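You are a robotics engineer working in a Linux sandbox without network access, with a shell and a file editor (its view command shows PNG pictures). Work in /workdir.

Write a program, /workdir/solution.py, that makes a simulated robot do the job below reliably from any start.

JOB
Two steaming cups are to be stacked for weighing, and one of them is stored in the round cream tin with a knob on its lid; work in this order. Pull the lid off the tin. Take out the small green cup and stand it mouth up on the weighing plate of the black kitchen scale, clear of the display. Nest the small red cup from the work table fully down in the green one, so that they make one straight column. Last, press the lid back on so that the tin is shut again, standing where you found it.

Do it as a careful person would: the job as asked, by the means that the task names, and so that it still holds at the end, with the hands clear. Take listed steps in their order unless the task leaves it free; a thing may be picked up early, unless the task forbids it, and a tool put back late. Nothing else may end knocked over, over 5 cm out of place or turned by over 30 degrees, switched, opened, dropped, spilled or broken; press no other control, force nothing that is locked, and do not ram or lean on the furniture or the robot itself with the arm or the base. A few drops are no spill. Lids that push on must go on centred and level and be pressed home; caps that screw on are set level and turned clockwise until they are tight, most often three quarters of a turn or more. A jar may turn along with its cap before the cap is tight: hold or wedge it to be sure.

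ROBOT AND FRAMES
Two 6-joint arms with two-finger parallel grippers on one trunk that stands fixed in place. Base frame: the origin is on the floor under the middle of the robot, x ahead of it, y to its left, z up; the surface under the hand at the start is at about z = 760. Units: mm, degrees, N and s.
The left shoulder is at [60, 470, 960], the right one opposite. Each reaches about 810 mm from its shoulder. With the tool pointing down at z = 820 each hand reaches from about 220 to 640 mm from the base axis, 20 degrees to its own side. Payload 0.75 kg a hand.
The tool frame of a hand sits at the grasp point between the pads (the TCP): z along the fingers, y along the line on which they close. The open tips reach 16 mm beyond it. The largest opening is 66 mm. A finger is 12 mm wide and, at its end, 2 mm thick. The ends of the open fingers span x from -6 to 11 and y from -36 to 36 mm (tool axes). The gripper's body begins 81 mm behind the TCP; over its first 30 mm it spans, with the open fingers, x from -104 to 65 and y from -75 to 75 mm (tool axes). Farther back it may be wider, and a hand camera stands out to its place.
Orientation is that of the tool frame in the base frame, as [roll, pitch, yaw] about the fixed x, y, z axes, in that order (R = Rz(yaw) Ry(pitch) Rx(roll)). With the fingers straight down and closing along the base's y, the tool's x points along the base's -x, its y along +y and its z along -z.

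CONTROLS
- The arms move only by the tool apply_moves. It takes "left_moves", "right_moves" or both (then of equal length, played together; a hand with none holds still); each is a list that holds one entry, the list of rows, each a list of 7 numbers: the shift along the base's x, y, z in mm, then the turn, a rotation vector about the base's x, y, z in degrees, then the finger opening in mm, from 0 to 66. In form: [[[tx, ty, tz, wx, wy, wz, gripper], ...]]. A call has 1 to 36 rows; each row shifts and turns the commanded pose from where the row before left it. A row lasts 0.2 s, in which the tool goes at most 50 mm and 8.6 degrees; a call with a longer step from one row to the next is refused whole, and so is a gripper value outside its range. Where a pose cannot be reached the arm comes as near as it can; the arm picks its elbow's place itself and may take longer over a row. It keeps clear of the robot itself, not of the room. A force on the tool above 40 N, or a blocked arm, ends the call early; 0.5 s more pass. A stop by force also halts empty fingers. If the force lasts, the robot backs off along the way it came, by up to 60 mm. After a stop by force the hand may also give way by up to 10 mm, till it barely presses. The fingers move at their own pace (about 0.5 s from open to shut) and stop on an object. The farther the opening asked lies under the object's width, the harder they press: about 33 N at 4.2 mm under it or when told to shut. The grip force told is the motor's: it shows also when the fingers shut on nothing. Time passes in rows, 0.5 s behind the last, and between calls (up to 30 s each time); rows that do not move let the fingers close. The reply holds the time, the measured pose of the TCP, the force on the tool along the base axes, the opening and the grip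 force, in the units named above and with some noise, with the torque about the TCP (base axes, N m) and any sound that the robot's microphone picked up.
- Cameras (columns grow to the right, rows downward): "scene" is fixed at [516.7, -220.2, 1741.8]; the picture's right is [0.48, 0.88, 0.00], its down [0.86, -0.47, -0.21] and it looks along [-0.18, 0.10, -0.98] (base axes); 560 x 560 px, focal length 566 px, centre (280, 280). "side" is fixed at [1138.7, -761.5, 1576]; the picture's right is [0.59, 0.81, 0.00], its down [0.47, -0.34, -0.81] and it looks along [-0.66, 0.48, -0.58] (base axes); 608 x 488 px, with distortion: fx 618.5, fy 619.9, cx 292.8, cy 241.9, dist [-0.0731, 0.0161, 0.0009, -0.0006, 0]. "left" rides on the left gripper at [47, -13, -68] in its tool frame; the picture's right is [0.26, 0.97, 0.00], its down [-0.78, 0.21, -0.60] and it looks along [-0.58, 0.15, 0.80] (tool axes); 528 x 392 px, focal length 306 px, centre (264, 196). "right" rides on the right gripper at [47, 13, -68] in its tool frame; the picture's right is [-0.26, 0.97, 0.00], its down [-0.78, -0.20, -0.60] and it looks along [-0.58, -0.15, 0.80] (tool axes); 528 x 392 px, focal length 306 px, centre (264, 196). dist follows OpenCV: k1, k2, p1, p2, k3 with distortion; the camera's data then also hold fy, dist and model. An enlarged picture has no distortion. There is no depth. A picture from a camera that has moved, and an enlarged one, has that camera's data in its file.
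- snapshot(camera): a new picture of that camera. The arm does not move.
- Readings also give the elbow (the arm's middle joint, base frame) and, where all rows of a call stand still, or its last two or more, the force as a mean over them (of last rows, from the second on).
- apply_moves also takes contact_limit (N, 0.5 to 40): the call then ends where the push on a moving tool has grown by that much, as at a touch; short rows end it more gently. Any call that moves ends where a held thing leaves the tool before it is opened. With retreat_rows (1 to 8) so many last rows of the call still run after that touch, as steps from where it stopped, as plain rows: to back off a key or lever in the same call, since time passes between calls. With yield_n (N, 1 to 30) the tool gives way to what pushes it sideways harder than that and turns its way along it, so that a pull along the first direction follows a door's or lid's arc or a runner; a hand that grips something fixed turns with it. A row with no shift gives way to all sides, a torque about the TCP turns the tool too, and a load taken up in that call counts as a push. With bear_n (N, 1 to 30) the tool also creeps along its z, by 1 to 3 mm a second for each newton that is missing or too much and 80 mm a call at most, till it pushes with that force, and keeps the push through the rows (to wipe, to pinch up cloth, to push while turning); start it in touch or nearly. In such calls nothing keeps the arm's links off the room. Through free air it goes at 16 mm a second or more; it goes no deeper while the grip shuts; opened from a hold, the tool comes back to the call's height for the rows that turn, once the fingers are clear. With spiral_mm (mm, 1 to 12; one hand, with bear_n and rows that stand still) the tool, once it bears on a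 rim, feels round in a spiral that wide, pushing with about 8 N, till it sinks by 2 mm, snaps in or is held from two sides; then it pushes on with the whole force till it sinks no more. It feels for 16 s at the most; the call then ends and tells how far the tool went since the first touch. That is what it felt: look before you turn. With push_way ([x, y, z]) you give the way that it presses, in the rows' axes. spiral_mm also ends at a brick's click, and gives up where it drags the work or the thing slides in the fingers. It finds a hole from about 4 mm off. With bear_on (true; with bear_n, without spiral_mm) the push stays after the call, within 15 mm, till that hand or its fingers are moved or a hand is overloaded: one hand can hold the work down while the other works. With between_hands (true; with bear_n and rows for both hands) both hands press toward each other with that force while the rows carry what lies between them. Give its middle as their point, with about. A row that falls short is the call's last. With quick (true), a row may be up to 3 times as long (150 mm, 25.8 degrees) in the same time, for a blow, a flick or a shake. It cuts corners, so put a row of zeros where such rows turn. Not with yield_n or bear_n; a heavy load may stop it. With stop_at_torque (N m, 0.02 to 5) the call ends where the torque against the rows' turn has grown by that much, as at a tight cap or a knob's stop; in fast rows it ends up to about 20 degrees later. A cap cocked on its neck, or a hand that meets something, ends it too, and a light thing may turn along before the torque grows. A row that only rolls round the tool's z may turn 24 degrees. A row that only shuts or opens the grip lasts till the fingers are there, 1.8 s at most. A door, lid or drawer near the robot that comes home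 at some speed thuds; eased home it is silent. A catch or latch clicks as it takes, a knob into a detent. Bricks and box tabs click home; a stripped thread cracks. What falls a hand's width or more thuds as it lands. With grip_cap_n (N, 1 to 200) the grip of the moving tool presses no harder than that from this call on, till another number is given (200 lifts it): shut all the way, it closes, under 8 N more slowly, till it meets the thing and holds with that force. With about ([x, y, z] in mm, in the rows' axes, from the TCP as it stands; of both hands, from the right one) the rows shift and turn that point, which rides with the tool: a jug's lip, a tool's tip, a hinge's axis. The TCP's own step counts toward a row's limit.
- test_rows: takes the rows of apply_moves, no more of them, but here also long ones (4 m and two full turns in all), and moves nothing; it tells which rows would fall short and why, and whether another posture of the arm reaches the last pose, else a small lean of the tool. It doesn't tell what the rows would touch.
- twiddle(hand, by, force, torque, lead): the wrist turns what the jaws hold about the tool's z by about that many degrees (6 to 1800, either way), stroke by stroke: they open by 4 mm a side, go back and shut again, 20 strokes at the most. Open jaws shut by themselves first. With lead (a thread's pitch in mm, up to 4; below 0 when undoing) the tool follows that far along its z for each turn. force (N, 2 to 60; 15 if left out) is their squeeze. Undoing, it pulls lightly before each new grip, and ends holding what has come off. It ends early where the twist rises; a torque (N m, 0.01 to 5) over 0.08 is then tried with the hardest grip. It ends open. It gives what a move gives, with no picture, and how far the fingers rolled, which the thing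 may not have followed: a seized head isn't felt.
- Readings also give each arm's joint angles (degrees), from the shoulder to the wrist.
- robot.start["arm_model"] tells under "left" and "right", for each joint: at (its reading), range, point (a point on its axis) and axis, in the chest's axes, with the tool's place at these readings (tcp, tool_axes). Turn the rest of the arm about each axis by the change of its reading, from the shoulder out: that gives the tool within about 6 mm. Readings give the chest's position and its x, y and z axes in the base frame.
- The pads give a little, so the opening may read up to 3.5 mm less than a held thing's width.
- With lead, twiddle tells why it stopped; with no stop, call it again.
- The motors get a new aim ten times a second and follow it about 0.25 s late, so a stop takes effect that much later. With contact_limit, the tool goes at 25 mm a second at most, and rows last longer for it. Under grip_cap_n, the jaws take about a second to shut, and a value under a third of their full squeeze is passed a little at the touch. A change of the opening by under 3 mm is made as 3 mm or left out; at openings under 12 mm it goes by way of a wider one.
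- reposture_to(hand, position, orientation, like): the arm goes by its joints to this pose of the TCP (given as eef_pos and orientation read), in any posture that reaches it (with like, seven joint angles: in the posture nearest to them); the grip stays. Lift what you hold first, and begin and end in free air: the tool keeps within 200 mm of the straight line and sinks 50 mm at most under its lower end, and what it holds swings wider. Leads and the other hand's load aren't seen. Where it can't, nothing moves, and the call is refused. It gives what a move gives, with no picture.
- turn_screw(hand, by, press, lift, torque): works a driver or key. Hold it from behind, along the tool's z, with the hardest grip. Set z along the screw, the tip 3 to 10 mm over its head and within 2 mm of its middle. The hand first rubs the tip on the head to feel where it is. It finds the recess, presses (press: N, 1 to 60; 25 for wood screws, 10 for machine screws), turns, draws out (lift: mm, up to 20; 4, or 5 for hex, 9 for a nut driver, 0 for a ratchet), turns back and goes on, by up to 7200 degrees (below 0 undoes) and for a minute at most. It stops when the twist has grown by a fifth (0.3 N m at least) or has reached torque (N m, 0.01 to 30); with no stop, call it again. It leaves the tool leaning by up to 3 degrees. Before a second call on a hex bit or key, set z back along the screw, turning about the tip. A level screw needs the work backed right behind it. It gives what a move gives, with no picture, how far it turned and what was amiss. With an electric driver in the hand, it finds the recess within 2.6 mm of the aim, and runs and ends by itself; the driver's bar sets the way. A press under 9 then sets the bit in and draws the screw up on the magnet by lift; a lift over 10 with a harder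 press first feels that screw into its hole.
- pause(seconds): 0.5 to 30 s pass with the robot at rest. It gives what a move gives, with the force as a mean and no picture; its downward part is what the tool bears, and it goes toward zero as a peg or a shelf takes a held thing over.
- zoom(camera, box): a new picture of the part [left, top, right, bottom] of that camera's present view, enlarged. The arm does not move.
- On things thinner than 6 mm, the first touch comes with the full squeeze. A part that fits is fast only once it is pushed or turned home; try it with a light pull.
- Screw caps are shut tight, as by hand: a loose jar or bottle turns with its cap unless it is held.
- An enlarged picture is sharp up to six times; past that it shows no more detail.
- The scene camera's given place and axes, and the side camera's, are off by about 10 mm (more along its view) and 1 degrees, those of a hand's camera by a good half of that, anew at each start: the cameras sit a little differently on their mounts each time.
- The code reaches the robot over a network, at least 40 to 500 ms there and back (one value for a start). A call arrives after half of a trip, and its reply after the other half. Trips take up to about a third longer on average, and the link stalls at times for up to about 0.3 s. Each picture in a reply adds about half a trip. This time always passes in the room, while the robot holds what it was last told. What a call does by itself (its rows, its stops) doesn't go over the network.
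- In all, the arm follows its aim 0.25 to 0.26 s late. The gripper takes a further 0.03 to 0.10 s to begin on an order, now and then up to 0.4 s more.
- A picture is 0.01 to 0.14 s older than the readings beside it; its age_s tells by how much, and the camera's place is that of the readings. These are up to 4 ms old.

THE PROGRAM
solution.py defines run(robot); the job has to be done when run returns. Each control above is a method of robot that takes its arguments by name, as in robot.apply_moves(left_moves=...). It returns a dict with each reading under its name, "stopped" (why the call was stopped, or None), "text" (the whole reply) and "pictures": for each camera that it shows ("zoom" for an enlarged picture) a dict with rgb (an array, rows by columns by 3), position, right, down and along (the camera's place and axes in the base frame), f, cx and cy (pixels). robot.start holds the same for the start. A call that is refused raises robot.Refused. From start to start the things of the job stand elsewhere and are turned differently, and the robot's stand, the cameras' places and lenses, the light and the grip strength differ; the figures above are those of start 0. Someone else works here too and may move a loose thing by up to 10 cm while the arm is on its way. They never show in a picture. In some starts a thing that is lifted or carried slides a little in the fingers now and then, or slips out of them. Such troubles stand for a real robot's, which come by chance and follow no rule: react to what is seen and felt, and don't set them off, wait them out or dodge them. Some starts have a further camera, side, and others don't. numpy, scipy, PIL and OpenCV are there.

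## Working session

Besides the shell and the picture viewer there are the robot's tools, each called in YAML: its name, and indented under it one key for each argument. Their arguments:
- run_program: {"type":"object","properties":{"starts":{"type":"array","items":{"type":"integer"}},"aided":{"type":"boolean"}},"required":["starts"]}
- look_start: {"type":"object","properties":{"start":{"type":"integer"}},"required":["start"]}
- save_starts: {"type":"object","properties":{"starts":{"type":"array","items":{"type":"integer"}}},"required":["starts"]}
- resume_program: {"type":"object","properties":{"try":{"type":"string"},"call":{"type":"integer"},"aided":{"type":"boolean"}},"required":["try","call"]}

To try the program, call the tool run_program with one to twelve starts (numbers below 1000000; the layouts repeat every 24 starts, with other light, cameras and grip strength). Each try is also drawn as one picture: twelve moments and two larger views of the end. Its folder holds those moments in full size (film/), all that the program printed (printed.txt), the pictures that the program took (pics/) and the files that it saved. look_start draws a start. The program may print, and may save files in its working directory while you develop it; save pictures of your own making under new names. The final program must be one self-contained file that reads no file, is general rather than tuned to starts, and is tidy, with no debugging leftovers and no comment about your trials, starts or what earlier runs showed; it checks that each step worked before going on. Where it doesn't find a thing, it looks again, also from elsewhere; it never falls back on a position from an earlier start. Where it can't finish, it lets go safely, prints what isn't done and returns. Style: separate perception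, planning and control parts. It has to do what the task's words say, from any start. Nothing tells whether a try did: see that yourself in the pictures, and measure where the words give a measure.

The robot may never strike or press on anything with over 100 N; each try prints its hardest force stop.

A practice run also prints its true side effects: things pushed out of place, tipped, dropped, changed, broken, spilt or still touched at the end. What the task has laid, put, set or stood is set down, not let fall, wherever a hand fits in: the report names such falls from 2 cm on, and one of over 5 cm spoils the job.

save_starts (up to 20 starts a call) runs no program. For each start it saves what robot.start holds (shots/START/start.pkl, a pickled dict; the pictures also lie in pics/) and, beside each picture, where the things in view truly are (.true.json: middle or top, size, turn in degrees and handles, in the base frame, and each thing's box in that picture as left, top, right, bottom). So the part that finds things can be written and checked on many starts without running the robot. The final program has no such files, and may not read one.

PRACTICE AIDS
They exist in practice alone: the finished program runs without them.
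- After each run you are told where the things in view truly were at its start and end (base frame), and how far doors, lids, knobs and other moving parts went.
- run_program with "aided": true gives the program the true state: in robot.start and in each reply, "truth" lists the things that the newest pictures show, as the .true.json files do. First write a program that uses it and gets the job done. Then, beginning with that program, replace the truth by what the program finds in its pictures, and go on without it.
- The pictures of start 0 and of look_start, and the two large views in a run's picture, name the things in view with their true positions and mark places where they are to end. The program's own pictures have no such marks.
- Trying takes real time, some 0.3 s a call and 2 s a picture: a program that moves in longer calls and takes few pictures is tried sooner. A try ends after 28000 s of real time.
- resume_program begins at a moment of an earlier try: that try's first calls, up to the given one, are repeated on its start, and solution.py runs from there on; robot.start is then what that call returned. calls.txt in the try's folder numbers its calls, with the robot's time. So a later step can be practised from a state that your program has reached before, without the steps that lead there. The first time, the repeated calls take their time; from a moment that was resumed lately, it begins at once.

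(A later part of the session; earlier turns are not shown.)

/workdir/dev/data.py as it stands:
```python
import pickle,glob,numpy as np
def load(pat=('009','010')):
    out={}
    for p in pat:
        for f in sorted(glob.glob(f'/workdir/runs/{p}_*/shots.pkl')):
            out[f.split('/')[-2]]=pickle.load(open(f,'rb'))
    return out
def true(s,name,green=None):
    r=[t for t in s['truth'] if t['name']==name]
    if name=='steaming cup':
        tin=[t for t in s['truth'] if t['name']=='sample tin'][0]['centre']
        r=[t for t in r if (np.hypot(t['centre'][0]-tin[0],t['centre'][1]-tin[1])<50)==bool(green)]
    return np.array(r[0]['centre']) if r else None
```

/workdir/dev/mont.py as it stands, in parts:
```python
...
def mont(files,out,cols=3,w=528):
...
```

```bash
cd /workdir; cat src/e_hand.py src/f_job.py
```

```text
class Load:
    """A held thing: its centre and axis in the tool frame, and where it may be put back."""

    def __init__(self, name, offset, axis, refuge):
        self.name, self.offset, self.axis, self.refuge = name, offset, axis, refuge


class Hand(Arm):
    """An arm with its camera and the thing that it holds."""

    SAFE_HEIGHT = TABLE + 175

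    def __init__(self, robot, side):
        super().__init__(robot, side)
        self.picture = robot.start["pictures"][side]
        self.mount = Mount(self.picture, self.position, self.rotation)
        self.mount.add(self.picture, self.width)
        self.skew_spread, self.skew_seen_at = 4.0, self.position
        self.load = None

    def travel(self, position, rotation):
        """Moves the empty hand over everything on the table."""
        if apart(position, self.position) > 70:
            if self.position[2] < self.SAFE_HEIGHT - 5:
                self.move(at_height(self.position, self.SAFE_HEIGHT), self.rotation)
            if position[2] < self.SAFE_HEIGHT:
                self.move(at_height(position, self.SAFE_HEIGHT), rotation, step=45)
        self.move(position, rotation, step=45)

    def stand_aside(self):
        place = np.array([300, np.sign(self.kin.shoulder[1]) * 480, 1080])
        if np.linalg.norm(place - self.position) > 30:
            self.travel(place, self.kin.facing(place))

    def look(self):
        self.picture = self.robot.snapshot(camera=self.side)["pictures"][self.side]
        if self.width > OPEN - 1 and self.mount.pictures < (3 if self.mount.measured else 10):
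            self.mount.add(self.picture, self.width)

    def view(self, past_load=True):
        view = self.mount.view(self.picture, self.position, self.rotation, self.width)
        if self.load and past_load:
            centre, axis = self.load_pose()
            view.hide(centre + SHAPES[self.load.name][-1].points @ tilt_to(axis).T)
        return view

    def measure(self, name, guess, spread, height_spread=8):
        """The pose of a round thing near the guess in the last picture, or None.
        A thing that stands upright also tells the skew."""
        known = min(self.skew_spread + 0.008 * np.linalg.norm(self.position - self.skew_seen_at), 4.0)
        fit = fit_shape(self.view(), name, guess, spread, height_spread, known + 1.5)
        if fit.seen < 0.25 or fit.agree < 0.5 or fit.tilt > 20:
            return None
        if fit.tilt < 2.5 * np.hypot(known, AXIS_ERROR[name]):
            gain = known ** 2 / (known ** 2 + AXIS_ERROR[name] ** 2)
            offset, axis = self.rotation.T @ (fit.centre - self.position), self.rotation.T @ fit.axis
            self.skew = self.skew + gain * self.kin.heading(self.position).T @ turn_vector(tilt_to(UP, fit.axis))
            self.skew_spread, self.skew_seen_at = known * np.sqrt(1 - gain), self.position
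            self.position, self.rotation = self.true_pose(*self.reading)
            fit.centre, fit.axis = self.position + self.rotation @ offset, self.rotation @ axis
        return fit

    def find(self, name, guess):
        """Looks for a thing anywhere in the camera's view, first at the guess."""
        self.look()
        for height in sorted(HEIGHTS[name], key=lambda height: abs(height - guess[2])):
            places = find_round(self.view(), name, height)
            for place in sorted(places, key=lambda place: apart(place, guess)):
                fit = self.measure(name, place, 15, 20)
                if fit:
                    return fit.centre
        fit = self.measure(name, guess, 35, 15)
        return fit and fit.centre

    def home_in(self, name, centre, pose_at, tolerance=1.5):
        """Goes to the pose that a thing's place calls for, measuring that place anew as it goes."""
        for _ in range(5):
            self.move(*pose_at(centre), step=20)
            self.look()
            fit = self.measure(name, centre, 9)
            if fit is None:
                raise Setback(f"{NAMES[name]} is not where it was seen")
            centre = fit.centre
            if np.linalg.norm(self.position - pose_at(centre)[0]) < tolerance:
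                break
        return centre

    def load_pose(self):
        return self.position + self.rotation @ self.load.offset, self.rotation @ self.load.axis

    def inspect_load(self):
        """Measures how the load sits in the fingers now."""
        load = self.load
        self.look()
        centre, axis = self.load_pose()
        for spread, tilt_spread in ((3, 3), (12, 12)):
            fit = fit_shape(self.view(False), load.name, centre, spread, spread, tilt_spread, axis)
            if fit.agree > 0.45 and self.width > LEAST_WIDTH[load.name]:
                load.offset, load.axis = self.rotation.T @ (fit.centre - self.position), self.rotation.T @ fit.axis
                return
        self.load = None
        raise Setback(f"{NAMES[load.name]} is not in the fingers")

    def pose_for(self, centre, rotation, axis=UP):
        """The tool pose, near the rotation, that brings the load to a centre and an axis."""
        rotation = tilt_to(axis, rotation @ self.load.axis) @ rotation
        return centre - rotation @ self.load.offset, rotation

    def release(self):
        """Eases the fingers off the load, draws them back and opens them."""
        self.relax()
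        self.load = None
        self.grip(min(self.width + 12, OPEN))
        self.move(self.position - 30 * self.rotation[:, 2], self.rotation, step=10)
        self.grip(OPEN)


class Job:
    """The four steps, each of which starts from what the cameras show and checks its result."""

    STEPS = {"open_tin": "pull the lid off the tin",
             "place_green": "stand the green cup on the weighing plate",
             "nest_red": "nest the red cup in the green one",
             "shut_tin": "press the lid back on the tin"}
    LOOKOUTS = [(330, -420), (330, -170), (330, 80), (330, 330), (500, -420), (500, -170), (500, 80), (500, 330)]

    def __init__(self, robot):
        self.robot = robot
        self.hands = [Hand(robot, "right"), Hand(robot, "left")]
        self.cameras = [camera for camera in ("scene", "side") if camera in robot.start["pictures"]]
        self.places = {}
        self.scale = None
        self.done = set()

    # -- finding things

    def fixed_view(self, camera):
        for hand in self.hands:
            if hand.load is None:
                hand.stand_aside()
        return View(self.robot.snapshot(camera=camera)["pictures"][camera])

    def nearest_hand(self, place):
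        return min(self.hands, key=lambda hand: apart(place, hand.kin.shoulder))

    def look_at(self, hand, place, distance=150.0):
        """Points a hand's camera at a place, with the other hand out of the way."""
        for other in self.hands:
            if other is not hand:
                other.stand_aside()
        if hand.load is None and hand.opening != OPEN:
            hand.grip(OPEN)
        short = place - 0.3 * distance * hand.kin.heading(place)[:, 0]
        hand.travel(*least_lean(hand.kin, short, distance))

    def views(self):
        """Views of the table: from the fixed cameras, then from the hands at place after place."""
        for camera in self.cameras:
            yield self.fixed_view(camera)
        for x, y in self.LOOKOUTS:
            hand = self.nearest_hand([x, y, 0])
            self.look_at(hand, np.array([x, y, TABLE]), 300)
            hand.look()
            yield hand.view()

    def guesses(self, name):
        if name in self.places:
            yield self.places[name]
        for view in self.views():
            for height in HEIGHTS[name]:
                yield from (place for place in find_round(view, name, height, 1) if in_workspace(place))

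    def locate(self, name, hand_for):
        """Finds a thing with the camera of the hand that hand_for names for its place."""
        for place in self.guesses(name):
            hand = None
            while place is not None and hand is not hand_for(place):
                last, hand = hand, hand_for(place)
                self.look_at(hand, place)
                place = hand.find(name, place)
                if last:
                    break
            if place is not None:
                self.places[name] = place
                return hand, place
        raise Setback(f"{NAMES[name]} is not to be found")

    def locate_scale(self, hand):
        """The middle of the weighing plate, as a hand's camera sees it."""
        def guesses():
            if self.scale:
                yield self.scale
            yield from filter(None, map(find_scale, self.views()))

        for guess in guesses():
            self.look_at(hand, guess.centre, 290)
            hand.look()
            scale = find_scale(hand.view(), guess)
            if scale:
                self.scale = scale
                return scale.plate
        raise Setback("the scale is not to be found")

    def find_spot(self, hand, radius, near, cost):
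        """The bare place on the table, about a point, with the least cost below 1."""
        for shift in ([0, 0, 0], [110, 0, 0], [0, -150, 0], [0, 150, 0]):
            self.look_at(hand, at_height(near, TABLE) + shift, 310)
            hand.look()
            spots, room = free_spots(hand.view(), radius + 10)
            keep = np.ones(len(spots), bool)
            for name, place in self.places.items():
                keep &= apart(spots, place) > radius + RADII[name] + 30
            spots, room = spots[keep], room[keep]
            rank = apart(spots, near) - 2 * np.minimum(room, radius + 35)
            for spot in spots[np.argsort(rank)][::2][:150]:
                if cost(spot) < 1:
                    return spot
        raise Setback("there is no free place on the table")

    # -- handling things

    def holder(self, name):
        """The hand that holds the thing, if any; whatever else is held is put down."""
        for hand in self.hands:
            if hand.load and hand.load.name != name:
                self.put_back(hand)
        return next((hand for hand in self.hands if hand.load), None)

    def put_back(self, hand):
        load = hand.load
        if load.refuge is None:
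            near = self.places["tin"] + [0, 0, 0]
            load.refuge = UP * CUP_HEIGHT + self.find_spot(
                hand, CUP_RADIUS + 15, near, lambda spot: self.stance(hand, spot + UP * CUP_HEIGHT)[0])
        self.set_down(hand, load.refuge)

    def take_lid(self, hand, lid, refuge):
        def above(height):
            rotation = hand.kin.facing(lid)
            return lambda knob: (knob - rotation @ [FINGERTIP[0], 0, height], rotation)

        lid = hand.home_in("lid", lid, above(40), 4)
        hand.grip(45)
        lid = hand.home_in("lid", lid, above(6))
        hand.relax()
        hand.grip(0)
        hand.load = Load("lid", hand.rotation.T @ (lid - hand.position), hand.rotation.T @ UP, refuge)
        hand.move(hand.position + 30 * UP, hand.rotation, step=6)
        hand.inspect_load()
        return lid

    def take_cup(self, hand, name, cup, pinch, depth, refuge):
        hand.travel(*pinch.pose(cup, 0, 70))
        hand.grip(pinch.OPENING)
        cup = hand.home_in(name, cup, lambda place: pinch.pose(place, 0, 9))
        hand.move(*pinch.pose(cup, 1), step=5)
        hand.move(*pinch.pose(cup, depth), step=4)
        hand.relax()
        hand.grip(0, PINCH_FORCE)
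        hand.load = Load(name, *pinch.held(depth), refuge)
        hand.move(hand.position + 30 * UP, hand.rotation, step=8)
        hand.inspect_load()

    def stance(self, hand, centre):
        """The cheapest way to hold the load upright at a place, as (cost, tool rotation)."""
        poses = [hand.pose_for(centre, hand.kin.facing(centre, spin=spin)) for spin in SPINS]
        costs = [pose_cost(hand.kin, pose, self.places["tin"]) for pose in poses]
        return min(costs), poses[int(np.argmin(costs))][1]

    def carry(self, hand, centre, rotation):
        """Brings the load to a place in the air, over what stands on the way."""
        start, _ = hand.load_pose()
        name = hand.load.name
        way = np.linspace(start, centre, 30)
        top = TABLE + SCALE_HEIGHT
        for other, place in self.places.items():
            if other != name and apart(way, place).min() < RADII[name] + RADII[other] + 20:
                top = max(top, place[2])
        lowest = (start + SHAPES[name][-1].points @ tilt_to(hand.load_pose()[1]).T)[:, 2].min()
        if lowest < top + 10:
            hand.move(hand.position + (top + 14 - lowest) * UP, hand.rotation, step=15)
        height = max(centre[2], top + 14 + SIZES[name])
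        hand.move(*hand.pose_for(at_height(centre, height), rotation))
        hand.inspect_load()
        if height > centre[2]:
            hand.move(*hand.pose_for(centre, rotation), step=15)

    def set_down(self, hand, centre):
        name = hand.load.name
        rotation = self.stance(hand, centre)[1]
        self.carry(hand, centre + 25 * UP, rotation)
        gap = hand.touch_down(*hand.pose_for(centre, rotation), 12)
        if abs(gap) > 17:
            raise Setback(f"{NAMES[name]} finds no footing where it is to stand")
        self.places[name] = hand.load_pose()[0]
        hand.release()

    # -- the steps

    def open_tin(self):
        hand = self.holder("lid")
        if hand is None:
            hand, lid = self.locate("lid", self.nearest_hand)
            if lid[2] < TABLE + TIN_HEIGHT - 10:
                return True
            self.places["tin"] = lid - UP * (LID_HEIGHT - LID_OVERLAP)
            spot = self.lid_spot(hand)
            hand, lid = self.locate("lid", lambda _: hand)
            lid = self.take_lid(hand, lid, spot)
            self.places["tin"] = lid - UP * (LID_HEIGHT - LID_OVERLAP)
            self.places["green"] = at_height(lid, TABLE + CUP_HEIGHT)
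        self.put_back(hand)
        return False

    def lid_spot(self, hand):
        tin = self.places["tin"]
        near = tin + [0, np.sign(hand.kin.shoulder[1]) * 150, 0]

        def cost(spot):
            return hand.kin.strain(spot + UP * (TIN_HEIGHT + 70), hand.kin.facing(spot)) + 0.3
        return self.find_spot(hand, LID_RADIUS, near, cost) + UP * LID_HEIGHT

    def place_green(self):
        hand = self.holder("green")
        if hand is None:
            hand = self.take_green()
        stand = self.scale.plate + UP * CUP_HEIGHT
        toward = unit((hand.kin.shoulder - stand) * FLAT)
        within = [stand + short * toward for short in range(0, 46, 5)
                  if self.stance(hand, stand + short * toward)[0] < 0.95]
        if not within:
            self.put_back(hand)
            return False
        self.set_down(hand, within[0])
        self.locate("green", lambda _: hand)
        return self.stands_on_plate("green", CUP_HEIGHT, 20)

    def take_green(self):
        tin = self.places["tin"]
        if self.scale is None:
            self.scale = next(filter(None, map(find_scale, self.views())), None)
        stand = self.scale.plate + UP * CUP_HEIGHT

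        def hand_for(cup):
            return self.nearest_hand(cup) if apart(cup, tin) < TIN_RADIUS else self.hand_to_move(cup, stand)

        stand = self.locate_scale(hand_for(self.places["green"])) + UP * CUP_HEIGHT
        hand, cup = self.locate("green", hand_for)
        mouth = hand.measure("tin", at_height(cup, cup[2] + 47), 35)
        if mouth:
            self.look_at(hand, mouth.centre, 70)
            cup, tin = hand.find("green", cup), hand.find("tin", mouth.centre)
            if cup is None or tin is None:
                raise Setback("the tin is not where it was seen")
            self.places["tin"] = tin
            self.take_cup(hand, "green", cup, plan_pinch_in_tin(hand.kin, cup, tin, stand), 13, None)
        else:
            self.take_cup(hand, "green", cup, plan_pinch(hand.kin, cup, tin, stand)[1], 12, cup)
        return hand

    def hand_to_move(self, cup, target):
        """The hand that best takes a cup to a target; failing that, the one that best takes it up."""
        tin = self.places["tin"]
        whole = [plan_pinch(hand.kin, cup, tin, target)[0] for hand in self.hands]
        costs = whole if min(whole) < 1.03 else [plan_pinch(hand.kin, cup, tin)[0] for hand in self.hands]
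        return self.hands[int(np.argmin(costs))]

    def stands_on_plate(self, name, height, tolerance):
        """Whether a cup stands at the middle of the plate, in a view that shows both."""
        for view in self.views():
            scale = find_scale(view)
            cups = find_round(view, name, TABLE + SCALE_HEIGHT + height) if scale else []
            if cups:
                return min(apart(cup, scale.plate) for cup in cups) < tolerance
        return False

    def nest_red(self):
        hand = self.holder("red")
        seat = self.places["green"] + UP * NEST_STEP
        if hand is None:
            hand, cup = self.locate("red", lambda place: self.hand_to_move(place, seat))
            self.take_cup(hand, "red", cup, plan_pinch(hand.kin, cup, self.places["tin"], seat)[1], 7.5, cup)
        rotation = self.stance(hand, seat)[1]
        aside = 45 * unit((hand.pose_for(seat, rotation)[0] - seat) * FLAT)
        self.carry(hand, seat + 35 * UP - aside, rotation)
        green = hand.find("green", self.places["green"])
        if green is None:
            self.done.discard("place_green")
            raise Setback("the green cup is not where it was stood")
        green = hand.home_in("green", green, lambda place: hand.pose_for(place + 44 * UP - 0.5 * aside, rotation), 4)
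        self.places["green"] = green
        hand.move(*hand.pose_for(green + 38 * UP, rotation), step=12)
        hand.settle(*hand.pose_for(green + 24 * UP, rotation), step=8)
        gap = hand.touch_down(*hand.pose_for(green + NEST_STEP * UP, rotation), 4)
        self.places["red"] = hand.load_pose()[0]
        hand.release()
        hand.look()
        fit = fit_shape(hand.view(), "red", self.places["red"], 10, 8, 6)
        print("NEST gap %.1f" % gap, fit.centre - green, "%.1f" % fit.tilt)
        return True

    def shut_tin(self):
        hand = self.holder(None)
        hand, tin = self.locate("tin", self.nearest_hand)
        self.look_at(hand, tin, 70)
        tin = hand.find("tin", tin)
        if tin is None:
            raise Setback("the tin is not where it was seen")
        self.places["tin"] = tin
        hand, lid = self.locate("lid", lambda _: hand)
        lid = self.take_lid(hand, lid, lid)
        self.seat_lid(hand, tin)
        hand.look()
        knob = tin + UP * (LID_HEIGHT - LID_OVERLAP)
        fit = fit_shape(hand.view(), "lid", knob, 12, 8, 4)
        print("SHUT", fit.centre - knob, "%.1f" % fit.tilt)
        self.places["lid"] = fit.centre
        return fit.agree > 0.5 and abs(fit.centre[2] - knob[2]) < 2.5 and fit.tilt < 2.5

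    def seat_lid(self, hand, tin):
        """Hooks the tilted lid over the tin's near wall, draws it up to that wall, which
        centres the two on each other, then levels it and presses it home."""
        heading, rotation = hand.kin.heading(tin), hand.kin.facing(tin)

        def lid_at(tilt, shift, height):
            leaning = heading @ turn([0, -tilt, 0])
            hook = tin + heading @ [shift - TIN_RADIUS, 0, height]
            return hand.pose_for(hook + leaning @ [TIN_RADIUS, 0, LID_HEIGHT], rotation, leaning[:, 2])

        self.carry(hand, tin + heading @ [-15, 0, LID_HEIGHT + 25], rotation)
        hand.settle(*lid_at(12, -9, 8), step=12)
        hand.move(*lid_at(12, -9, -6), step=5)
        hand.move(*lid_at(12, 4, -6), step=4, learn=False)
        hand.follow([lid_at(tilt, 4, -6) for tilt in (10, 8, 6, 4, 2, 0)], learn=False)
        position, rotation = lid_at(0, 3, -LID_OVERLAP)
        hand.touch_down(position, rotation, 3)
        hand.push(12)
        if abs(hand.position[2] - position[2] + 2) > 7:
            hand.move(hand.position + 25 * UP, hand.rotation, step=6)
            raise Setback("the lid does not go down on the tin")
        hand.release()

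    def recover(self):
        for hand in self.hands:
            try:
                if hand.load:
                    hand.move(hand.position + 15 * UP, hand.rotation, step=8)
                    hand.inspect_load()
            except Setback:
                pass
            if hand.load is None and hand.opening != OPEN:
                hand.release()

    def work(self):
        for _ in range(16):
            pending = [step for step in self.STEPS if step not in self.done]
            if not pending:
                break
            try:
                if getattr(self, pending[0])():
                    self.done.add(pending[0])
            except Setback as setback:
                print("Trying again:", setback)
                self.recover()
        self.holder(None)
        for hand in self.hands:
            hand.stand_aside()
        return [text for step, text in self.STEPS.items() if step not in self.done]


def run(robot):
    undone = Job(robot).work()
    print("Not done: " + "; ".join(undone) if undone else "The job is done.")
```

```bash
cd /workdir; cat dev/dbg.py dev/d.sh dev/common.py dev/mont.py; ls runs | tail -20
```

```text
import pickle as _pk, traceback as _tb, time as _time
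np.set_printoptions(precision=1, suppress=True, linewidth=200)
_LOG=[]; _T={'truth':None,'clock':0,'tag':'','n':0}
def _tr(names=('steaming cup','lid','sample tin','kitchen scale')):
    if not _T['truth']: return ''
    return ' '.join('%s%s%s'%(t['name'][-3:],np.array(t['centre']).astype(int).tolist(),('/%d'%t['tilt'] if t.get('tilt') else '')) for t in _T['truth'] if t['name'] in names).replace(', ',',')
class _Robot:
    def __init__(s,r): s.r=r; s.start=r.start
    def apply_moves(s,**k):
        o=s.r.apply_moves(**k); _T['clock']=o['clock']; _T['n']+=1
        if o['stopped']: print('  !!',_T['n'],o['stopped'])
        if o.get('sound'): print('  sound',_T['n'],o['sound'])
        return o
    def snapshot(s,**k):
        o=s.r.snapshot(**k); _T['truth']=o.get('truth'); _T['n']+=1
        if k['camera'] in('scene','side'): _LOG.append(dict(n=_T['n'],tag=_T['tag'],cam=k['camera'],pic=o['pictures'][k['camera']],truth=_T['truth']))
        return o
    def __getattr__(s,n): return getattr(s.r,n)
def _wrap(cls,name,after=None,tag=False):
    f=getattr(cls,name)
    def g(self,*a,**k):
        if tag: old=_T['tag']; _T['tag']=name; print('%s#%d t=%.0f %s'%('' if name in Job.STEPS else ' ',_T['n'],_T['clock'],name),*[x for x in a if isinstance(x,str)],*[x.side for x in a if isinstance(x,Hand)])
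        try: r=f(self,*a,**k)
        finally:
            if tag: _T['tag']=old
        if after: after(self,r,*a,**k)
        return r
    setattr(cls,name,g)
def _look(h,r):
    _LOG.append(dict(n=_T['n'],tag=_T['tag'],cam=h.side,pic=h.picture,pos=h.position,rot=h.rotation,width=h.width,mount=(h.mount.position,h.mount.axes,h.mount.measured),load=h.load and (h.load.name,h.load.offset,h.load.axis),truth=_T['truth']))
_wrap(Hand,'look',_look)
_fs=fit_shape
def fit_shape(view,name,guess,*a,**k):
    f=_fs(view,name,guess,*a,**k)
    print('     fit #%d'%_T['n'],name,f.centre,'d',f.centre-guess,'ax',np.degrees(f.axis[:2]),'%.2f %.2f'%(f.seen,f.agree),'BAD' if f.agree<0.5 else '')
    return f
_fsc=find_scale
def find_scale(view,guess=None):
    s=_fsc(view,guess)
    print('     scale #%d'%_T['n'],s and (s.plate,'%.0f sc %.2f seen %.2f ag %.2f'%(s.yaw,s.score,s.seen,s.agree)))
    return s
_wrap(Hand,'inspect_load',lambda h,r: print('   load',h.load.offset,np.degrees(np.arcsin(h.load.axis[:2])),'w %.1f'%h.width,_tr()))
_wrap(Arm,'touch_down',lambda h,r,*a: print('   gap %.1f'%r,'F',h.force))
_wrap(Job,'locate',lambda j,r,*a: print('   at',r[1],r[0].side,'skew',r[0].skew,'' if r[0].mount.measured else 'UNMOUNTED',_tr()),True)
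_wrap(Job,'find_spot',lambda j,r,*a: print('   spot',r),True)
for _n in list(Job.STEPS)+['take_lid','take_cup','set_down','seat_lid','locate_scale','recover','stands_on_plate']:
    if hasattr(Job,_n): _wrap(Job,_n,None,True)
_run=run
def run(robot):
    import sys,io
    real=sys.stdout; sys.stdout=buf=io.StringIO()
    try: _run(_Robot(robot))
    except Exception: print('CRASH',_tb.format_exc())
    finally:
        sys.stdout=real
        for e in _LOG: e['pic']=dict(e['pic'])
        _pk.dump(_LOG,open('log.pkl','wb')); open('dbg.txt','w').write(buf.getvalue())
    print(' | '.join(l[:90] for l in buf.getvalue().split('\n') if l.startswith(('Trying','CRASH','Not done','The job','NEST','SHUT')))[:600])
# usage: d.sh RUN START FROM_PATTERN LINES
f=/workdir/runs/$1_start$2/dbg.txt
n=$(grep -n -m1 -E "$3" $f | cut -d: -f1)
sed -n "$((n-${5:-0})),$((n+${4:-30}))p" $f | cut -c1-175
import sys,time; sys.path.insert(0,'/workdir/dev')
import glob as _g
exec(''.join(open(f).read() for f in sorted(_g.glob('/workdir/src/[a-c]*.py'))))
from data import *; from mont import mont
np.set_printoptions(precision=1,suppress=True,linewidth=200)
def draw(v,name,f,txt=''):
    im=v.rgb[:,:,::-1].copy(); im[v.hidden]//=2; im[v.hidden]+=np.uint8([60,0,0]); R=tilt_to(f.axis)
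    for p in SHAPES[name]:
        for q in v.project(f.centre+p.outline(v,f.centre,R)@R.T): cv2.circle(im,tuple(np.rint(q.clip(-999,2999)).astype(int)),1,(0,255,255),-1)
    cv2.putText(im,f'{txt} {f.seen:.2f} {f.agree:.2f}',(4,380),0,0.6,(0,255,255),2)
    return im
def mounts(k,S):
    M={}
    for side in ('right','left'):
        ss=[s for s in S if s['side']==side and s['cam']==side and s['width']>65][:3]
        M[side]=Mount(ss[0]['pic'],ss[0]['pos'],ss[0]['rot'])
        for s in ss[:2]: M[side].add(s['pic'],s['width'])
        if not M[side].measured: print(k,side,'NOT MEASURED')
    return M
import sys, cv2, numpy as np, glob, os
def mont(files,out,cols=3,w=528):
    ims=[]
    for f in files:
        im=cv2.imread(f) if isinstance(f,str) else f
        s=w/im.shape[1]; im=cv2.resize(im,None,fx=s,fy=s,interpolation=cv2.INTER_AREA if s<1 else cv2.INTER_CUBIC)
        if isinstance(f,str): cv2.putText(im,os.path.basename(f)[:-4],(4,16),0,0.5,(0,255,255),1)
        ims.append(im)
    rows=[]
    for i in range(0,len(ims),cols):
        r=ims[i:i+cols]; H=max(x.shape[0] for x in r)
        r=[cv2.copyMakeBorder(x,0,H-x.shape[0],0,w-x.shape[1],0) for x in r]
        while len(r)<cols: r.append(np.zeros_like(r[0]))
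        rows.append(np.hstack(r))
    cv2.imwrite(out,np.vstack(rows))
if __name__=='__main__':
    run=glob.glob(f'/workdir/runs/{sys.argv[1]}_*')[0]
    fs=sorted(glob.glob(run+'/pics/*.png'))
    fs=[f for f in fs if not os.path.basename(f).startswith('000')]
    if len(sys.argv)>2 and sys.argv[2]!='all':
        ids=[int(x) for x in sys.argv[2].split(',')]
        fs=[f for f in fs if int(os.path.basename(f)[:3]) in ids]
    mont(fs,'/workdir/view/m.png',int(sys.argv[3]) if len(sys.argv)>3 else 3,int(sys.argv[4]) if len(sys.argv)>4 else 528)
010_start3
010_start9
011_start0
012_start3
013_start4
014_start4
015_start4
016_start4
017_start3
018_start3
019_start3
020_start3
021_start0
021_start1
021_start13
021_start16
021_start2
021_start22
021_start5
021_start8
```

```bash
cd /workdir; cat runs/021_start22/dbg.txt | cut -c1-190 | head -120; ls runs/021_start22
```

```text
#0 t=0 open_tin
 #0 t=0 locate lid
     fit #5 lid [ 331.5 -364.8  858.6] d [ 4.   2.7 -6.4] ax [-0.7  1.2] 1.00 0.47 BAD
     fit #5 lid [720.1  53.8 881.4] d [-37.4 -18.7  16.4] ax [ 3.7 -1.5] 0.21 0.40 BAD
     fit #5 lid [ 339.9 -362.4  835.4] d [-15.1   0.1  36.4] ax [-2.1  2.3] 1.00 0.28 BAD
     fit #5 lid [ 329.  -364.9  864.2] d [ -1.  -14.9  -0.8] ax [1.2 1.3] 1.00 0.78 
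   at [ 332.1 -361.5  865.3] right skew [ 0.7 -1.6  0. ]  tin[331,-360,800] cup[284,-23,775] lid[331,-360,848] ale[331,-160,769]
 #5 t=6 find_spot right
   spot [ 370. -572.  760.]
 #7 t=9 locate lid
     fit #9 lid [ 331.2 -361.3  865.2] d [1.2 1.2 0.2] ax [0.1 0.1] 0.97 0.77 
   at [ 331.3 -361.2  865.2] right skew [ 0.7 -1.6  0. ]  tin[331,-360,800] cup[284,-23,775] lid[331,-360,848] ale[331,-160,769]
 #9 t=11 take_lid right
     fit #11 lid [ 332.3 -362.4  865.4] d [ 1.  -1.2  0.1] ax [-0.1 -0.1] 0.50 0.79 
     fit #13 lid [ 332.  -362.6  865.5] d [-0.3 -0.1  0.1] ax [ 0. -0.] 0.52 0.85 
     fit #16 lid [ 332.2 -362.3  865.2] d [ 0.2  0.3 -0.3] ax [ 0. -0.] 0.39 0.87 
     fit #18 lid [ 332.1 -362.3  865.2] d [-0.1 -0.   0. ] ax [ 0.1 -0. ] 0.40 0.83 
     fit #22 lid [ 332.1 -362.9  892.6] d [ 0.2 -0.6 -0.1] ax [0.2 0. ] 0.34 0.76 
   load [2.6 0.1 5.3] [-0.2 -0.2] w 20.2 tin[331,-360,800] cup[284,-23,775] lid[331,-360,875] ale[331,-160,769]
 #22 t=24 set_down right
     fit #24 lid [ 368.6 -572.4  892.4] d [-0.1  0.  -0. ] ax [-0.   0.2] 0.32 0.89 
   load [2.7 0.1 5.3] [-0.1 -0.1] w 20.2 tin[331,-360,800] cup[284,-23,775] lid[369,-574,875]
   gap -0.1 F [ 1.3 -1.3 18.1]
#34 t=40 open_tin
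 #34 t=40 locate lid
     fit #36 lid [ 370.  -570.6  798.8] d [ 2.5 -0.6 -0.2] ax [0.1 0. ] 0.99 0.76 
   at [ 370.3 -570.5  798.9] right skew [ 0.7 -1.7  0. ]  tin[331,-360,800] cup[284,-23,775] lid[370,-573,782]
#36 t=41 place_green
     scale #38 (array([ 347.2, -149.5,  778. ]), '0 sc 0.34 seen 1.00 ag 0.88')
 #38 t=43 locate_scale right
     scale #40 None
     scale #42 (array([ 347.2, -149.8,  778. ]), '0 sc 0.34 seen 1.00 ag 0.88')
     scale #44 None
     scale #46 (array([ 366.1, -159.6,  778. ]), '0 sc 0.31 seen 1.00 ag 0.66')
     scale #48 (array([ 349.4, -166.1,  778. ]), '1 sc 0.24 seen 0.76 ag 0.52')
 #48 t=60 locate green
     fit #50 green [ 331.5 -361.2  792.9] d [ 4.   1.3 -7.1] ax [0.3 1. ] 1.00 0.93 
   at [ 331.9 -359.7  793.2] right skew [ 1.1 -2.1  0. ]  tin[331,-360,800] cup[331,-360,779] cup[284,-23,775] lid[370,-573,782] ale[331,-160,769]
     fit #50 tin [ 331.5 -360.3  840.3] d [-0.5 -0.6  0.1] ax [-0.2 -1.1] 0.86 0.94 
     fit #52 green [ 332.2 -360.8  793. ] d [ 2.2 -0.8 -7. ] ax [0.3 0.3] 1.00 0.98 
     fit #53 tin [ 331.7 -361.2  840.4] d [-3.3 -3.7  0.4] ax [-0.3 -1.1] 0.75 0.98 
 #53 t=64 take_cup green right
     fit #57 green [ 331.  -362.   793.2] d [-1.5 -1.4  0.1] ax [ 0.7 -0.2] 0.77 0.86 
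     fit #59 green [ 331.1 -361.8  792.8] d [-0.1  0.2 -0.4] ax [0. 0.] 0.76 0.82 
     fit #61 green [ 331.3 -361.9  793. ] d [ 0.2 -0.1  0.2] ax [-0.   0.1] 0.76 0.78 
     fit #67 green [ 333.3 -355.1  813.4] d [-1.3 -2.7  1.8] ax [ 6.2 19.6] 0.56 0.80 
   load [ 2.9 24.9 11.2] [-0.2 21.5] w 1.8 tin[331,-360,800] cup[331,-358,800]/22 cup[284,-23,775] lid[370,-573,782] ale[331,-160,769]
 #67 t=80 set_down right
     fit #70 green [ 348.9 -166.9  877.4] d [-0.1 -0.3  0.2] ax [0.7 0.4] 0.54 0.67 
   load [ 3.2 24.8 11. ] [-0.6 21.7] w 1.8 tin[331,-360,800] cup[349,-163,862]/2 cup[284,-23,775] ale[331,-160,769]
   gap 1.1 F [-1.6 -2.2 13.8]
 #80 t=99 locate green
     fit #82 green [ 354.  -163.4  809.4] d [-3.5 -3.4  9.4] ax [-0.2 -0.1] 1.00 0.98 
   at [ 353.5 -163.7  809.3] right skew [ 0.8 -2.3  0. ]  tin[331,-360,800] cup[351,-161,793] cup[284,-23,775] ale[331,-160,769]
 #82 t=101 stands_on_plate green
     scale #84 (array([ 347.2, -150.2,  778. ]), '0 sc 0.33 seen 1.00 ag 0.91')
#84 t=104 nest_red
 #84 t=104 locate red
     fit #87 red [287.5 -25.3 790.6] d [ 2.5  2.2 -9.4] ax [ 0.3 -0.2] 1.00 0.93 
   at [288.1 -25.7 790.6] right skew [ 0.5 -2.2  0. ]  tin[331,-360,800] cup[351,-161,793] cup[284,-23,775] ale[331,-160,769]
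 #87 t=108 take_cup red right
     fit #92 red [284.2 -28.3 790.7] d [-3.8 -2.6  0.1] ax [ 0.1 -0.5] 0.60 0.94 
     fit #94 red [284.3 -28.2 789.9] d [ 0.   0.1 -0.2] ax [ 0.1 -0.3] 0.67 0.95 
     fit #96 red [284.3 -28.2 789.7] d [ 0.  0. -0.] ax [ 0.1 -0.2] 0.78 0.87 
     fit #102 red [284.1 -30.7 819.8] d [ 0.2 -3.4 -0.3] ax [-1.  -0.9] 0.56 0.80 
   load [ 4.7 25.3 18.2] [ 1.6 22. ] w 3.6 tin[331,-360,800] cup[351,-161,793] cup[284,-25,805]/2 ale[331,-160,769]
     fit #105 red [ 318.6 -138.1  857.4] d [-0.2 -0.2 -0.4] ax [-2.  -1.6] 0.56 0.84 
   load [ 4.9 25.2 18.6] [ 3.6 22.3] w 3.5 tin[331,-360,800] cup[351,-161,793] cup[319,-133,843]/3 ale[331,-160,769]
     fit #106 green [ 352.8 -163.4  808.3] d [-9.7 -8.4  8.3] ax [-0.3 -0.4] 0.51 0.93 
     fit #108 green [ 351.9 -164.5  808.6] d [-0.8 -0.9  0.3] ax [-0.2  0.7] 0.44 0.90 
   gap -1.7 F [ 0.3 -1.6 12.3]
     fit #120 red [ 351.6 -162.9  819.3] d [-0.7  0.1  1.1] ax [-0.4  0.1] 0.76 0.94 
NEST gap -1.7 [-0.2  1.4 10.4] 0.4
#120 t=145 shut_tin
 #120 t=145 locate tin
     fit #123 tin [ 283.9 -229.6  840.7] d [16.4  5.4  0.7] ax [0.  0.1] 0.16 0.26 BAD
     fit #123 tin [ 653.3 -226.1  848.9] d [-11.7 -13.6   8.9] ax [-0.4  0.2] 1.00 0.45 BAD
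     fit #123 tin [ 331.9 -362.5  839.3] d [ 0.3 -1.1 -1.1] ax [-0.7 -0.3] 0.98 0.92 
   at [ 330.7 -362.9  839. ] right skew [ 0.3 -1.3  0. ]  tin[331,-360,800] cup[352,-158,793] cup[352,-158,804] lid[370,-573,782] ale[331,-160,769]
     fit #125 tin [ 330.3 -241.6  836. ] d [ 7.8 30.9 -4. ] ax [ 0.6 -0. ] 0.23 0.22 BAD
     fit #125 tin [ 606.9 -179.4  836. ] d [ 4.4  0.6 -4. ] ax [2.  1.6] 0.64 0.27 BAD
     fit #125 tin [ 330.9 -362.8  840.3] d [0.2 0.1 1.4] ax [ 0.3 -0.3] 0.78 0.97 
 #125 t=150 locate lid
     fit #128 lid [ 368.9 -571.7  798.6] d [ 1.4  0.8 -0.4] ax [0.5 0.4] 1.00 0.87 
   at [ 370.3 -570.7  798.8] right skew [ 0.7 -1.7  0. ]  tin[331,-360,800] cup[352,-158,793] cup[352,-158,804] lid[370,-573,782]
 #128 t=154 take_lid right
     fit #130 lid [ 369.8 -571.6  799.2] d [-0.5 -0.9  0.4] ax [-0.  -0.2] 0.50 0.90 
     fit #132 lid [ 369.6 -571.7  798.9] d [-0.2 -0.  -0.4] ax [-0.1 -0. ] 0.51 0.95 
     fit #135 lid [ 369.8 -571.5  799.2] d [0.2 0.2 0.3] ax [-0.  0.] 0.38 0.78 
     fit #137 lid [ 370.  -571.4  798.9] d [ 0.2  0.1 -0.3] ax [ 0.1 -0. ] 0.40 0.73 
     fit #141 lid [ 368.2 -571.   828.5] d [ 0.1 -0.1  0.2] ax [0.  0.1] 0.33 0.92 
   load [2.9 0.1 5.7] [-0.2  0.2] w 20.2 tin[331,-360,800] cup[352,-158,793] cup[352,-158,804] lid[368,-573,811]
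 #141 t=167 seat_lid right
     fit #144 lid [ 316.1 -368.   905.2] d [0.  0.  0.1] ax [-0.3  0.1] 0.33 0.89 
   load [2.9 0.1 5.6] [-0.1  0.2] w 20.2 tin[331,-360,800] cup[352,-158,793] cup[352,-158,804] lid[315,-366,888] ale[331,-160,769]
   gap -0.7 F [-2.2 -0.1 22.2]
  !! 153 stopped in row 3 (right hand): the force on the tool passed its limit at 47 N (the readings are from after the stop); the commanded pose is now the measured one
Trying again: stopped in row 3 (right hand): the force on the tool passed its limit at 47 N (the readings are from after the stop); the commanded pose is now the measured one
 #153 t=185 recover
     fit #155 lid [ 337.2 -360.8  875.9] d [-0.5 -0.2  2.5] ax [-0.1  0. ] 0.29 0.77 
   load [3.3 0.1 3.1] [-0.8  0.1] w 18.7 tin[335,-359,800] cup[352,-158,793] cup[352,-158,804] lid[336,-359,859] ale[331,-160,769]
#155 t=186 shut_tin
 #155 t=186 set_down right
     fit #158 lid [ 370.9 -567.2  894.2] d [-0.   0.1 -0.1] ax [-0.2  0.2] 0.33 0.78 
   load [3.4 0.2 3.2] [-0.7  0.2] w 18.7 tin[335,-359,800] cup[352,-158,793] cup[352,-158,804] lid[371,-569,877]
   gap 0.1 F [ 2.7 -0.8 18.9]
 #168 t=205 locate tin
     fit #171 tin [ 261.1 -231.5  839.4] d [-3.9  6.  -0.6] ax [ 0.1 -0. ] 0.21 0.12 BAD
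     fit #171 tin [ 669.9 -210.2  833.4] d [ 7.4  2.3 -6.6] ax [-1.2 -1.2] 1.00 0.41 BAD
     fit #171 tin [ 335.7 -360.3  839.4] d [ 4.6  2.7 -1. ] ax [-0.7 -0.3] 0.93 0.96 
   at [ 334.8 -360.7  839.1] right skew [ 0.5 -1.4  0. ]  tin[335,-359,800] cup[352,-158,793] cup[352,-158,804] lid[370,-573,782] ale[331,-160,769]
     fit #173 tin [ 322.3 -248.3  840. ] d [-7.7 21.7  0. ] ax [0. 0.] 0.18 0.05 BAD
     fit #173 tin [ 609.3 -179.5  837.1] d [ 1.8  0.5 -2.9] ax [0.8 2. ] 0.61 0.27 BAD
     fit #173 tin [ 335.2 -360.9  840.3] d [ 0.4 -0.2  1.2] ax [ 0.3 -0.5] 0.78 0.95 
 #173 t=211 locate lid
     fit #176 lid [ 370.  -571.7  798.5] d [ 2.5  0.8 -0.5] ax [0.4 0.2] 1.00 0.82 
   at [ 371.2 -571.1  798.7] right skew [ 0.6 -1.8  0. ]  tin[335,-359,800] cup[352,-158,793] cup[352,-158,804] lid[370,-573,782]
 #176 t=215 take_lid right
     fit #178 lid [ 370.5 -571.9  799.2] d [-0.7 -0.7  0.4] ax [-0.  0.] 0.48 0.83 
     fit #181 lid [ 370.6 -571.6  799. ] d [ 0.1  0.3 -0.2] ax [ 0.1 -0.1] 0.39 0.83 
calls.txt
dbg.txt
film
film.png
log.pkl
pics
printed.txt
solution.py
```

View /workdir/start0/pics/000_scene.png

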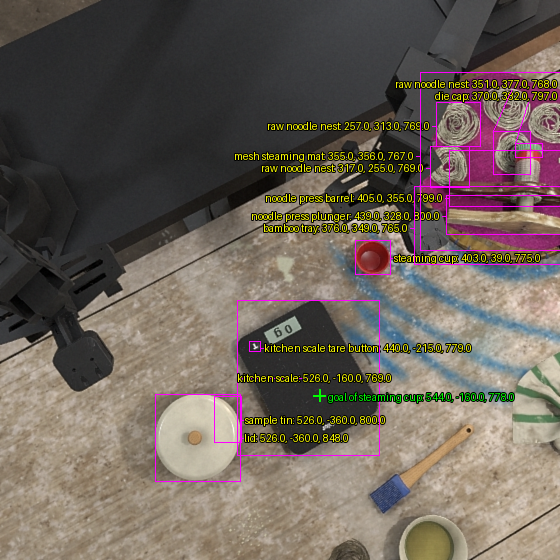

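```bash
cd /workdir; sed -n '120,200p' runs/021_start22/dbg.txt | cut -c1-190 | grep -v "BAD" | head -70; grep -n -i -E "sound|click|thud" runs/021_start22/calls.txt | head; sed -n '150,156p' runs/021_start22/calls.txt | cut -c1-400
```

```text
     fit #181 lid [ 370.6 -571.6  799. ] d [ 0.1  0.3 -0.2] ax [ 0.1 -0.1] 0.39 0.83 
     fit #185 lid [ 372.2 -571.4  827.5] d [ 0.  -0.2 -0. ] ax [-0.   0.1] 0.32 0.92 
   load [2.6 0.1 6.6] [-0.  -0.1] w 20.2 tin[335,-359,800] cup[352,-158,793] cup[352,-158,804] lid[372,-573,810]
 #185 t=225 seat_lid right
  !! 187 stopped in row 6 (right hand): the held thing left the tool; the commanded pose is now the measured one
Trying again: stopped in row 6 (right hand): the held thing left the tool; the commanded pose is now the measured one
 #187 t=229 recover
#193 t=237 shut_tin
 #193 t=237 locate tin
     fit #195 tin [ 335.9 -359.9  839.6] d [ 0.6  1.3 -0.7] ax [-0.7 -0.5] 0.93 0.96 
   at [ 335.  -360.6  839.3] right skew [ 0.4 -1.4  0. ]  tin[335,-358,800] cup[352,-158,793] cup[352,-158,804] lid[350,-486,782] ale[331,-160,769]
     fit #197 tin [ 335.1 -360.5  840.7] d [-4.9 -0.5  0.7] ax [ 0.1 -0.3] 0.78 0.99 
 #197 t=240 locate lid
     fit #200 lid [ 346.3 -485.6  799.4] d [1.3 1.9 0.4] ax [0.7 0.2] 0.48 0.71 
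   at [ 348.  -485.1  799.8] right skew [ 0.6 -2.   0. ]  tin[335,-358,800] cup[352,-158,793] cup[352,-158,804] lid[350,-486,782]
 #200 t=244 take_lid right
     fit #202 lid [ 350.8 -485.9  799.3] d [ 2.8 -0.8 -0.6] ax [-0.4 -0. ] 0.51 0.79 
     fit #204 lid [ 350.7 -486.3  799.3] d [ 0.2 -0.4 -0. ] ax [ 0.1 -0.1] 0.49 0.85 
     fit #207 lid [ 350.6 -485.9  799.3] d [-0.1  0.4  0.1] ax [-0. -0.] 0.40 0.79 
     fit #211 lid [ 350.2 -484.9  827.7] d [ 0.1  1.4 -0.2] ax [0.1 0.2] 0.33 0.65 
   load [2.4 0.2 5.9] [0.1 0.1] w 20.0 tin[335,-358,800] cup[352,-158,793] cup[352,-158,804] lid[350,-485,811] ale[331,-160,769]
 #211 t=256 seat_lid right
     fit #214 lid [ 321.4 -366.   903.6] d [0.1 0.  0.1] ax [ 0.1 -0.1] 0.33 0.87 
   load [2.3 0.2 5.8] [0.1 0. ] w 20.0 tin[335,-358,800] cup[352,-158,793] cup[352,-158,804] lid[320,-363,886] ale[331,-160,769]
   gap -0.6 F [-0.6 -1.3 22.4]
  !! 222 stopped in row 3 (right hand): the force on the tool passed its limit at 47 N (the readings are from after the stop); the commanded pose is now the measured one
Trying again: stopped in row 3 (right hand): the force on the tool passed its limit at 47 N (the readings are from after the stop); the commanded pose is now the measured one
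 #222 t=272 recover
     fit #224 lid [ 337.7 -360.1  879.8] d [-0.7 -0.3  2.7] ax [-0.3 -0.1] 0.32 0.92 
   load [3.  0.2 3.1] [-0.2 -0.1] w 18.9 tin[336,-357,800] cup[352,-158,793] cup[352,-158,804] lid[336,-358,863] ale[331,-160,769]
#224 t=273 shut_tin
 #224 t=273 set_down right
     fit #227 lid [ 348.4 -483.   893.6] d [-0.1  0.  -0.1] ax [-0.3 -0.1] 0.33 0.82 
   load [3.1 0.2 3.2] [-0.2 -0. ] w 18.9 tin[336,-357,800] cup[352,-158,793] cup[352,-158,804] lid[349,-483,876] ale[331,-160,769]
  !! 228 stopped in row 5 (right hand): the force on the tool passed its limit at 44 N (the readings are from after the stop); the commanded pose is now the measured one
Trying again: stopped in row 5 (right hand): the force on the tool passed its limit at 44 N (the readings are from after the stop); the commanded pose is now the measured one
 #228 t=278 recover
#234 t=286 shut_tin
 #234 t=286 locate tin
     fit #237 tin [ 337.7 -357.4  837. ] d [ -7.3 -19.9  -3. ] ax [-1.9  1.3] 0.93 0.55 
   at [ 335.7 -355.9  836.7] right skew [ 1.3 -1.2  0. ]  tin[336,-357,800] cup[352,-158,793] cup[352,-158,804] lid[347,-455,821]/43 ale[331,-160,769]
     fit #239 tin [ 335.9 -358.1  840.3] d [ -4.1 -15.6   0.3] ax [ 0.9 -0.8] 0.81 0.75 
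 #239 t=291 locate lid
Trying again: the lid is not to be found
 #273 t=335 recover
#273 t=335 shut_tin
 #273 t=335 locate tin
     fit #276 tin [ 335.8 -357.7  839.4] d [ -6.7 -17.7  -0.6] ax [-0.1 -0.3] 0.92 0.74 
   at [ 335.6 -358.1  839.3] right skew [ 0.7 -1.3  0. ]  tin[336,-357,800] cup[352,-158,793] cup[352,-158,804] lid[347,-455,821]/43 ale[331,-160,769]
     fit #278 tin [ 336.3 -358.7  840.3] d [ -6.2 -16.2   0.3] ax [ 0.5 -0.2] 0.82 0.76 
 #278 t=340 locate lid
150 181.1 s apply_moves
151 182.3 s apply_moves
152 183.5 s apply_moves
153 184.6 s apply_moves
154 186.0 s apply_moves
155 186.1 s snapshot
156 187.5 s apply_moves
```

```bash
cd /workdir; cat dev/data.py; cat dev/t10.py | head -20; python3 - <<'E'
import json
for s in (0,13):
    t=json.load(open(f'shots/{s}/pics/000_scene.true.json'))
    for x in (t if isinstance(t,list) else t['things']):
        if 'scale' in x['name'] or 'tin' in x['name'] or x['name']=='lid': print(x)
E
```

```text
import pickle,glob,numpy as np
def load(pat=('009','010')):
    out={}
    for p in pat:
        for f in sorted(glob.glob(f'/workdir/runs/{p}_*/shots.pkl')):
            out[f.split('/')[-2]]=pickle.load(open(f,'rb'))
    return out
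def true(s,name,green=None):
    r=[t for t in s['truth'] if t['name']==name]
    if name=='steaming cup':
        tin=[t for t in s['truth'] if t['name']=='sample tin'][0]['centre']
        r=[t for t in r if (np.hypot(t['centre'][0]-tin[0],t['centre'][1]-tin[1])<50)==bool(green)]
    return np.array(r[0]['centre']) if r else None
from common import *
import json
for i in range(24):
    T={}
    for f in glob.glob(f'/workdir/shots/{i}/pics/*.true.json'):
        for t in json.load(open(f))['things']: T[t['name']]=t
    P=lambda n: np.array(T[n].get('centre',T[n].get('top')))
    red,pan,tin=P('steaming cup'),P('kitchen scale pan'),P('lid')
    SL,SR=np.array([60,470.]),np.array([60,-470.])
    d=lambda p,s: np.linalg.norm(p[:2]-s)
    o=[]
    for n in T:
        if n in('steaming cup','kitchen scale pan','lid','sample tin','kitchen scale','kitchen scale tare button'): continue
        c=P(n); 
        if d(c,red[:2])<380 and 'nest' not in n and 'mat' not in n: o.append('%s %s'%(n[-10:],(c-red)[:2].astype(int)))
    print(i,'red',red[:2].astype(int),'pan',pan[:2].astype(int),'red R/L %d %d pan R/L %d %d'%(d(red,SR),d(red,SL),d(pan,SR),d(pan,SL)),*o)
{'name': 'sample tin', 'centre': [526.0, -360.0, 800.0], 'size': [126.0, 126.0, 80.0], 'yaw': -90.0, 'tilt': 0, 'foot_top_z': [760.0, 840.0], 'box': [214, 396, 241, 442]}
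{'name': 'kitchen scale pan', 'top': [544.0, -160.0, 778.0], 'size': [146.0, 140.0], 'yaw': -90.0}
{'name': 'lid', 'centre': [526.0, -360.0, 848.0], 'size': [132.0, 132.0, 44.0], 'yaw': -90.0, 'tilt': 0, 'foot_top_z': [826.0, 870.0], 'handles': [[526.0, -360.0, 865.0]], 'box': [155, 394, 240, 481]}
{'name': 'kitchen scale tare button', 'centre': [440.0, -215.0, 779.0], 'handles': [[440.0, -215.0, 781.0]], 'moves': 'slides', 'axis': [0.0, 0.0, -1.0], 'now': -0.0, 'shut_open': [0.0, 2.0], 'box': [249, 341, 260, 351]}
{'name': 'kitchen scale', 'centre': [526.0, -160.0, 769.0], 'size': [170.0, 220.0, 18.0], 'yaw': -90.0, 'tilt': 0, 'foot_top_z': [760.0, 778.0], 'box': [237, 300, 379, 455]}
{'name': 'sample tin', 'centre': [440.0, -210.0, 800.0], 'size': [126.0, 126.0, 80.0], 'yaw': -90.0, 'tilt': 0, 'foot_top_z': [760.0, 840.0], 'box': [153, 372, 221, 423]}
{'name': 'kitchen scale pan', 'top': [458.0, -10.0, 778.0], 'size': [146.0, 140.0], 'yaw': -90.0}
{'name': 'lid', 'centre': [440.0, -210.0, 848.0], 'size': [132.0, 132.0, 44.0], 'yaw': -90.0, 'tilt': 0, 'foot_top_z': [826.0, 870.0], 'handles': [[440.0, -210.0, 865.0]], 'box': [130, 329, 219, 417]}
{'name': 'kitchen scale tare button', 'centre': [354.0, -65.0, 779.0], 'handles': [[354.0, -65.0, 781.0]], 'moves': 'slides', 'axis': [0.0, 0.0, -1.0], 'now': -0.0, 'shut_open': [0.0, 2.0], 'box': [266, 325, 277, 336]}
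{'name': 'kitchen scale', 'centre': [440.0, -10.0, 769.0], 'size': [170.0, 220.0, 18.0], 'yaw': -90.0, 'tilt': 0, 'foot_top_z': [760.0, 778.0], 'box': [252, 317, 362, 453]}
```

```bash
cd /workdir; cat > dev/v2.py <<'E'
from common import *
ims=[]
for k in ('0','1','2','5','8','13','16','22'):
    L=pickle.load(open(f'/workdir/runs/021_start{k}/log.pkl','rb'))
    e=[x for x in L if x['tag']=='locate_scale' and x['cam'] in('left','right')]
    if e: ims.append(e[0]['pic']['rgb'][:,:,::-1].copy())
    else:
        e=[x for x in L if x['cam']=='scene']; ims.append(e[-1]['pic']['rgb'][:,:,::-1].copy())
st=pickle.load(open('/workdir/shots/9/start.pkl','rb')); ims.append(st['pictures']['scene']['rgb'][:,:,::-1].copy())
mont(ims,'/workdir/view/m.png',3,528)
E
cd dev && python3 v2.py
```

```text
(no output)
```

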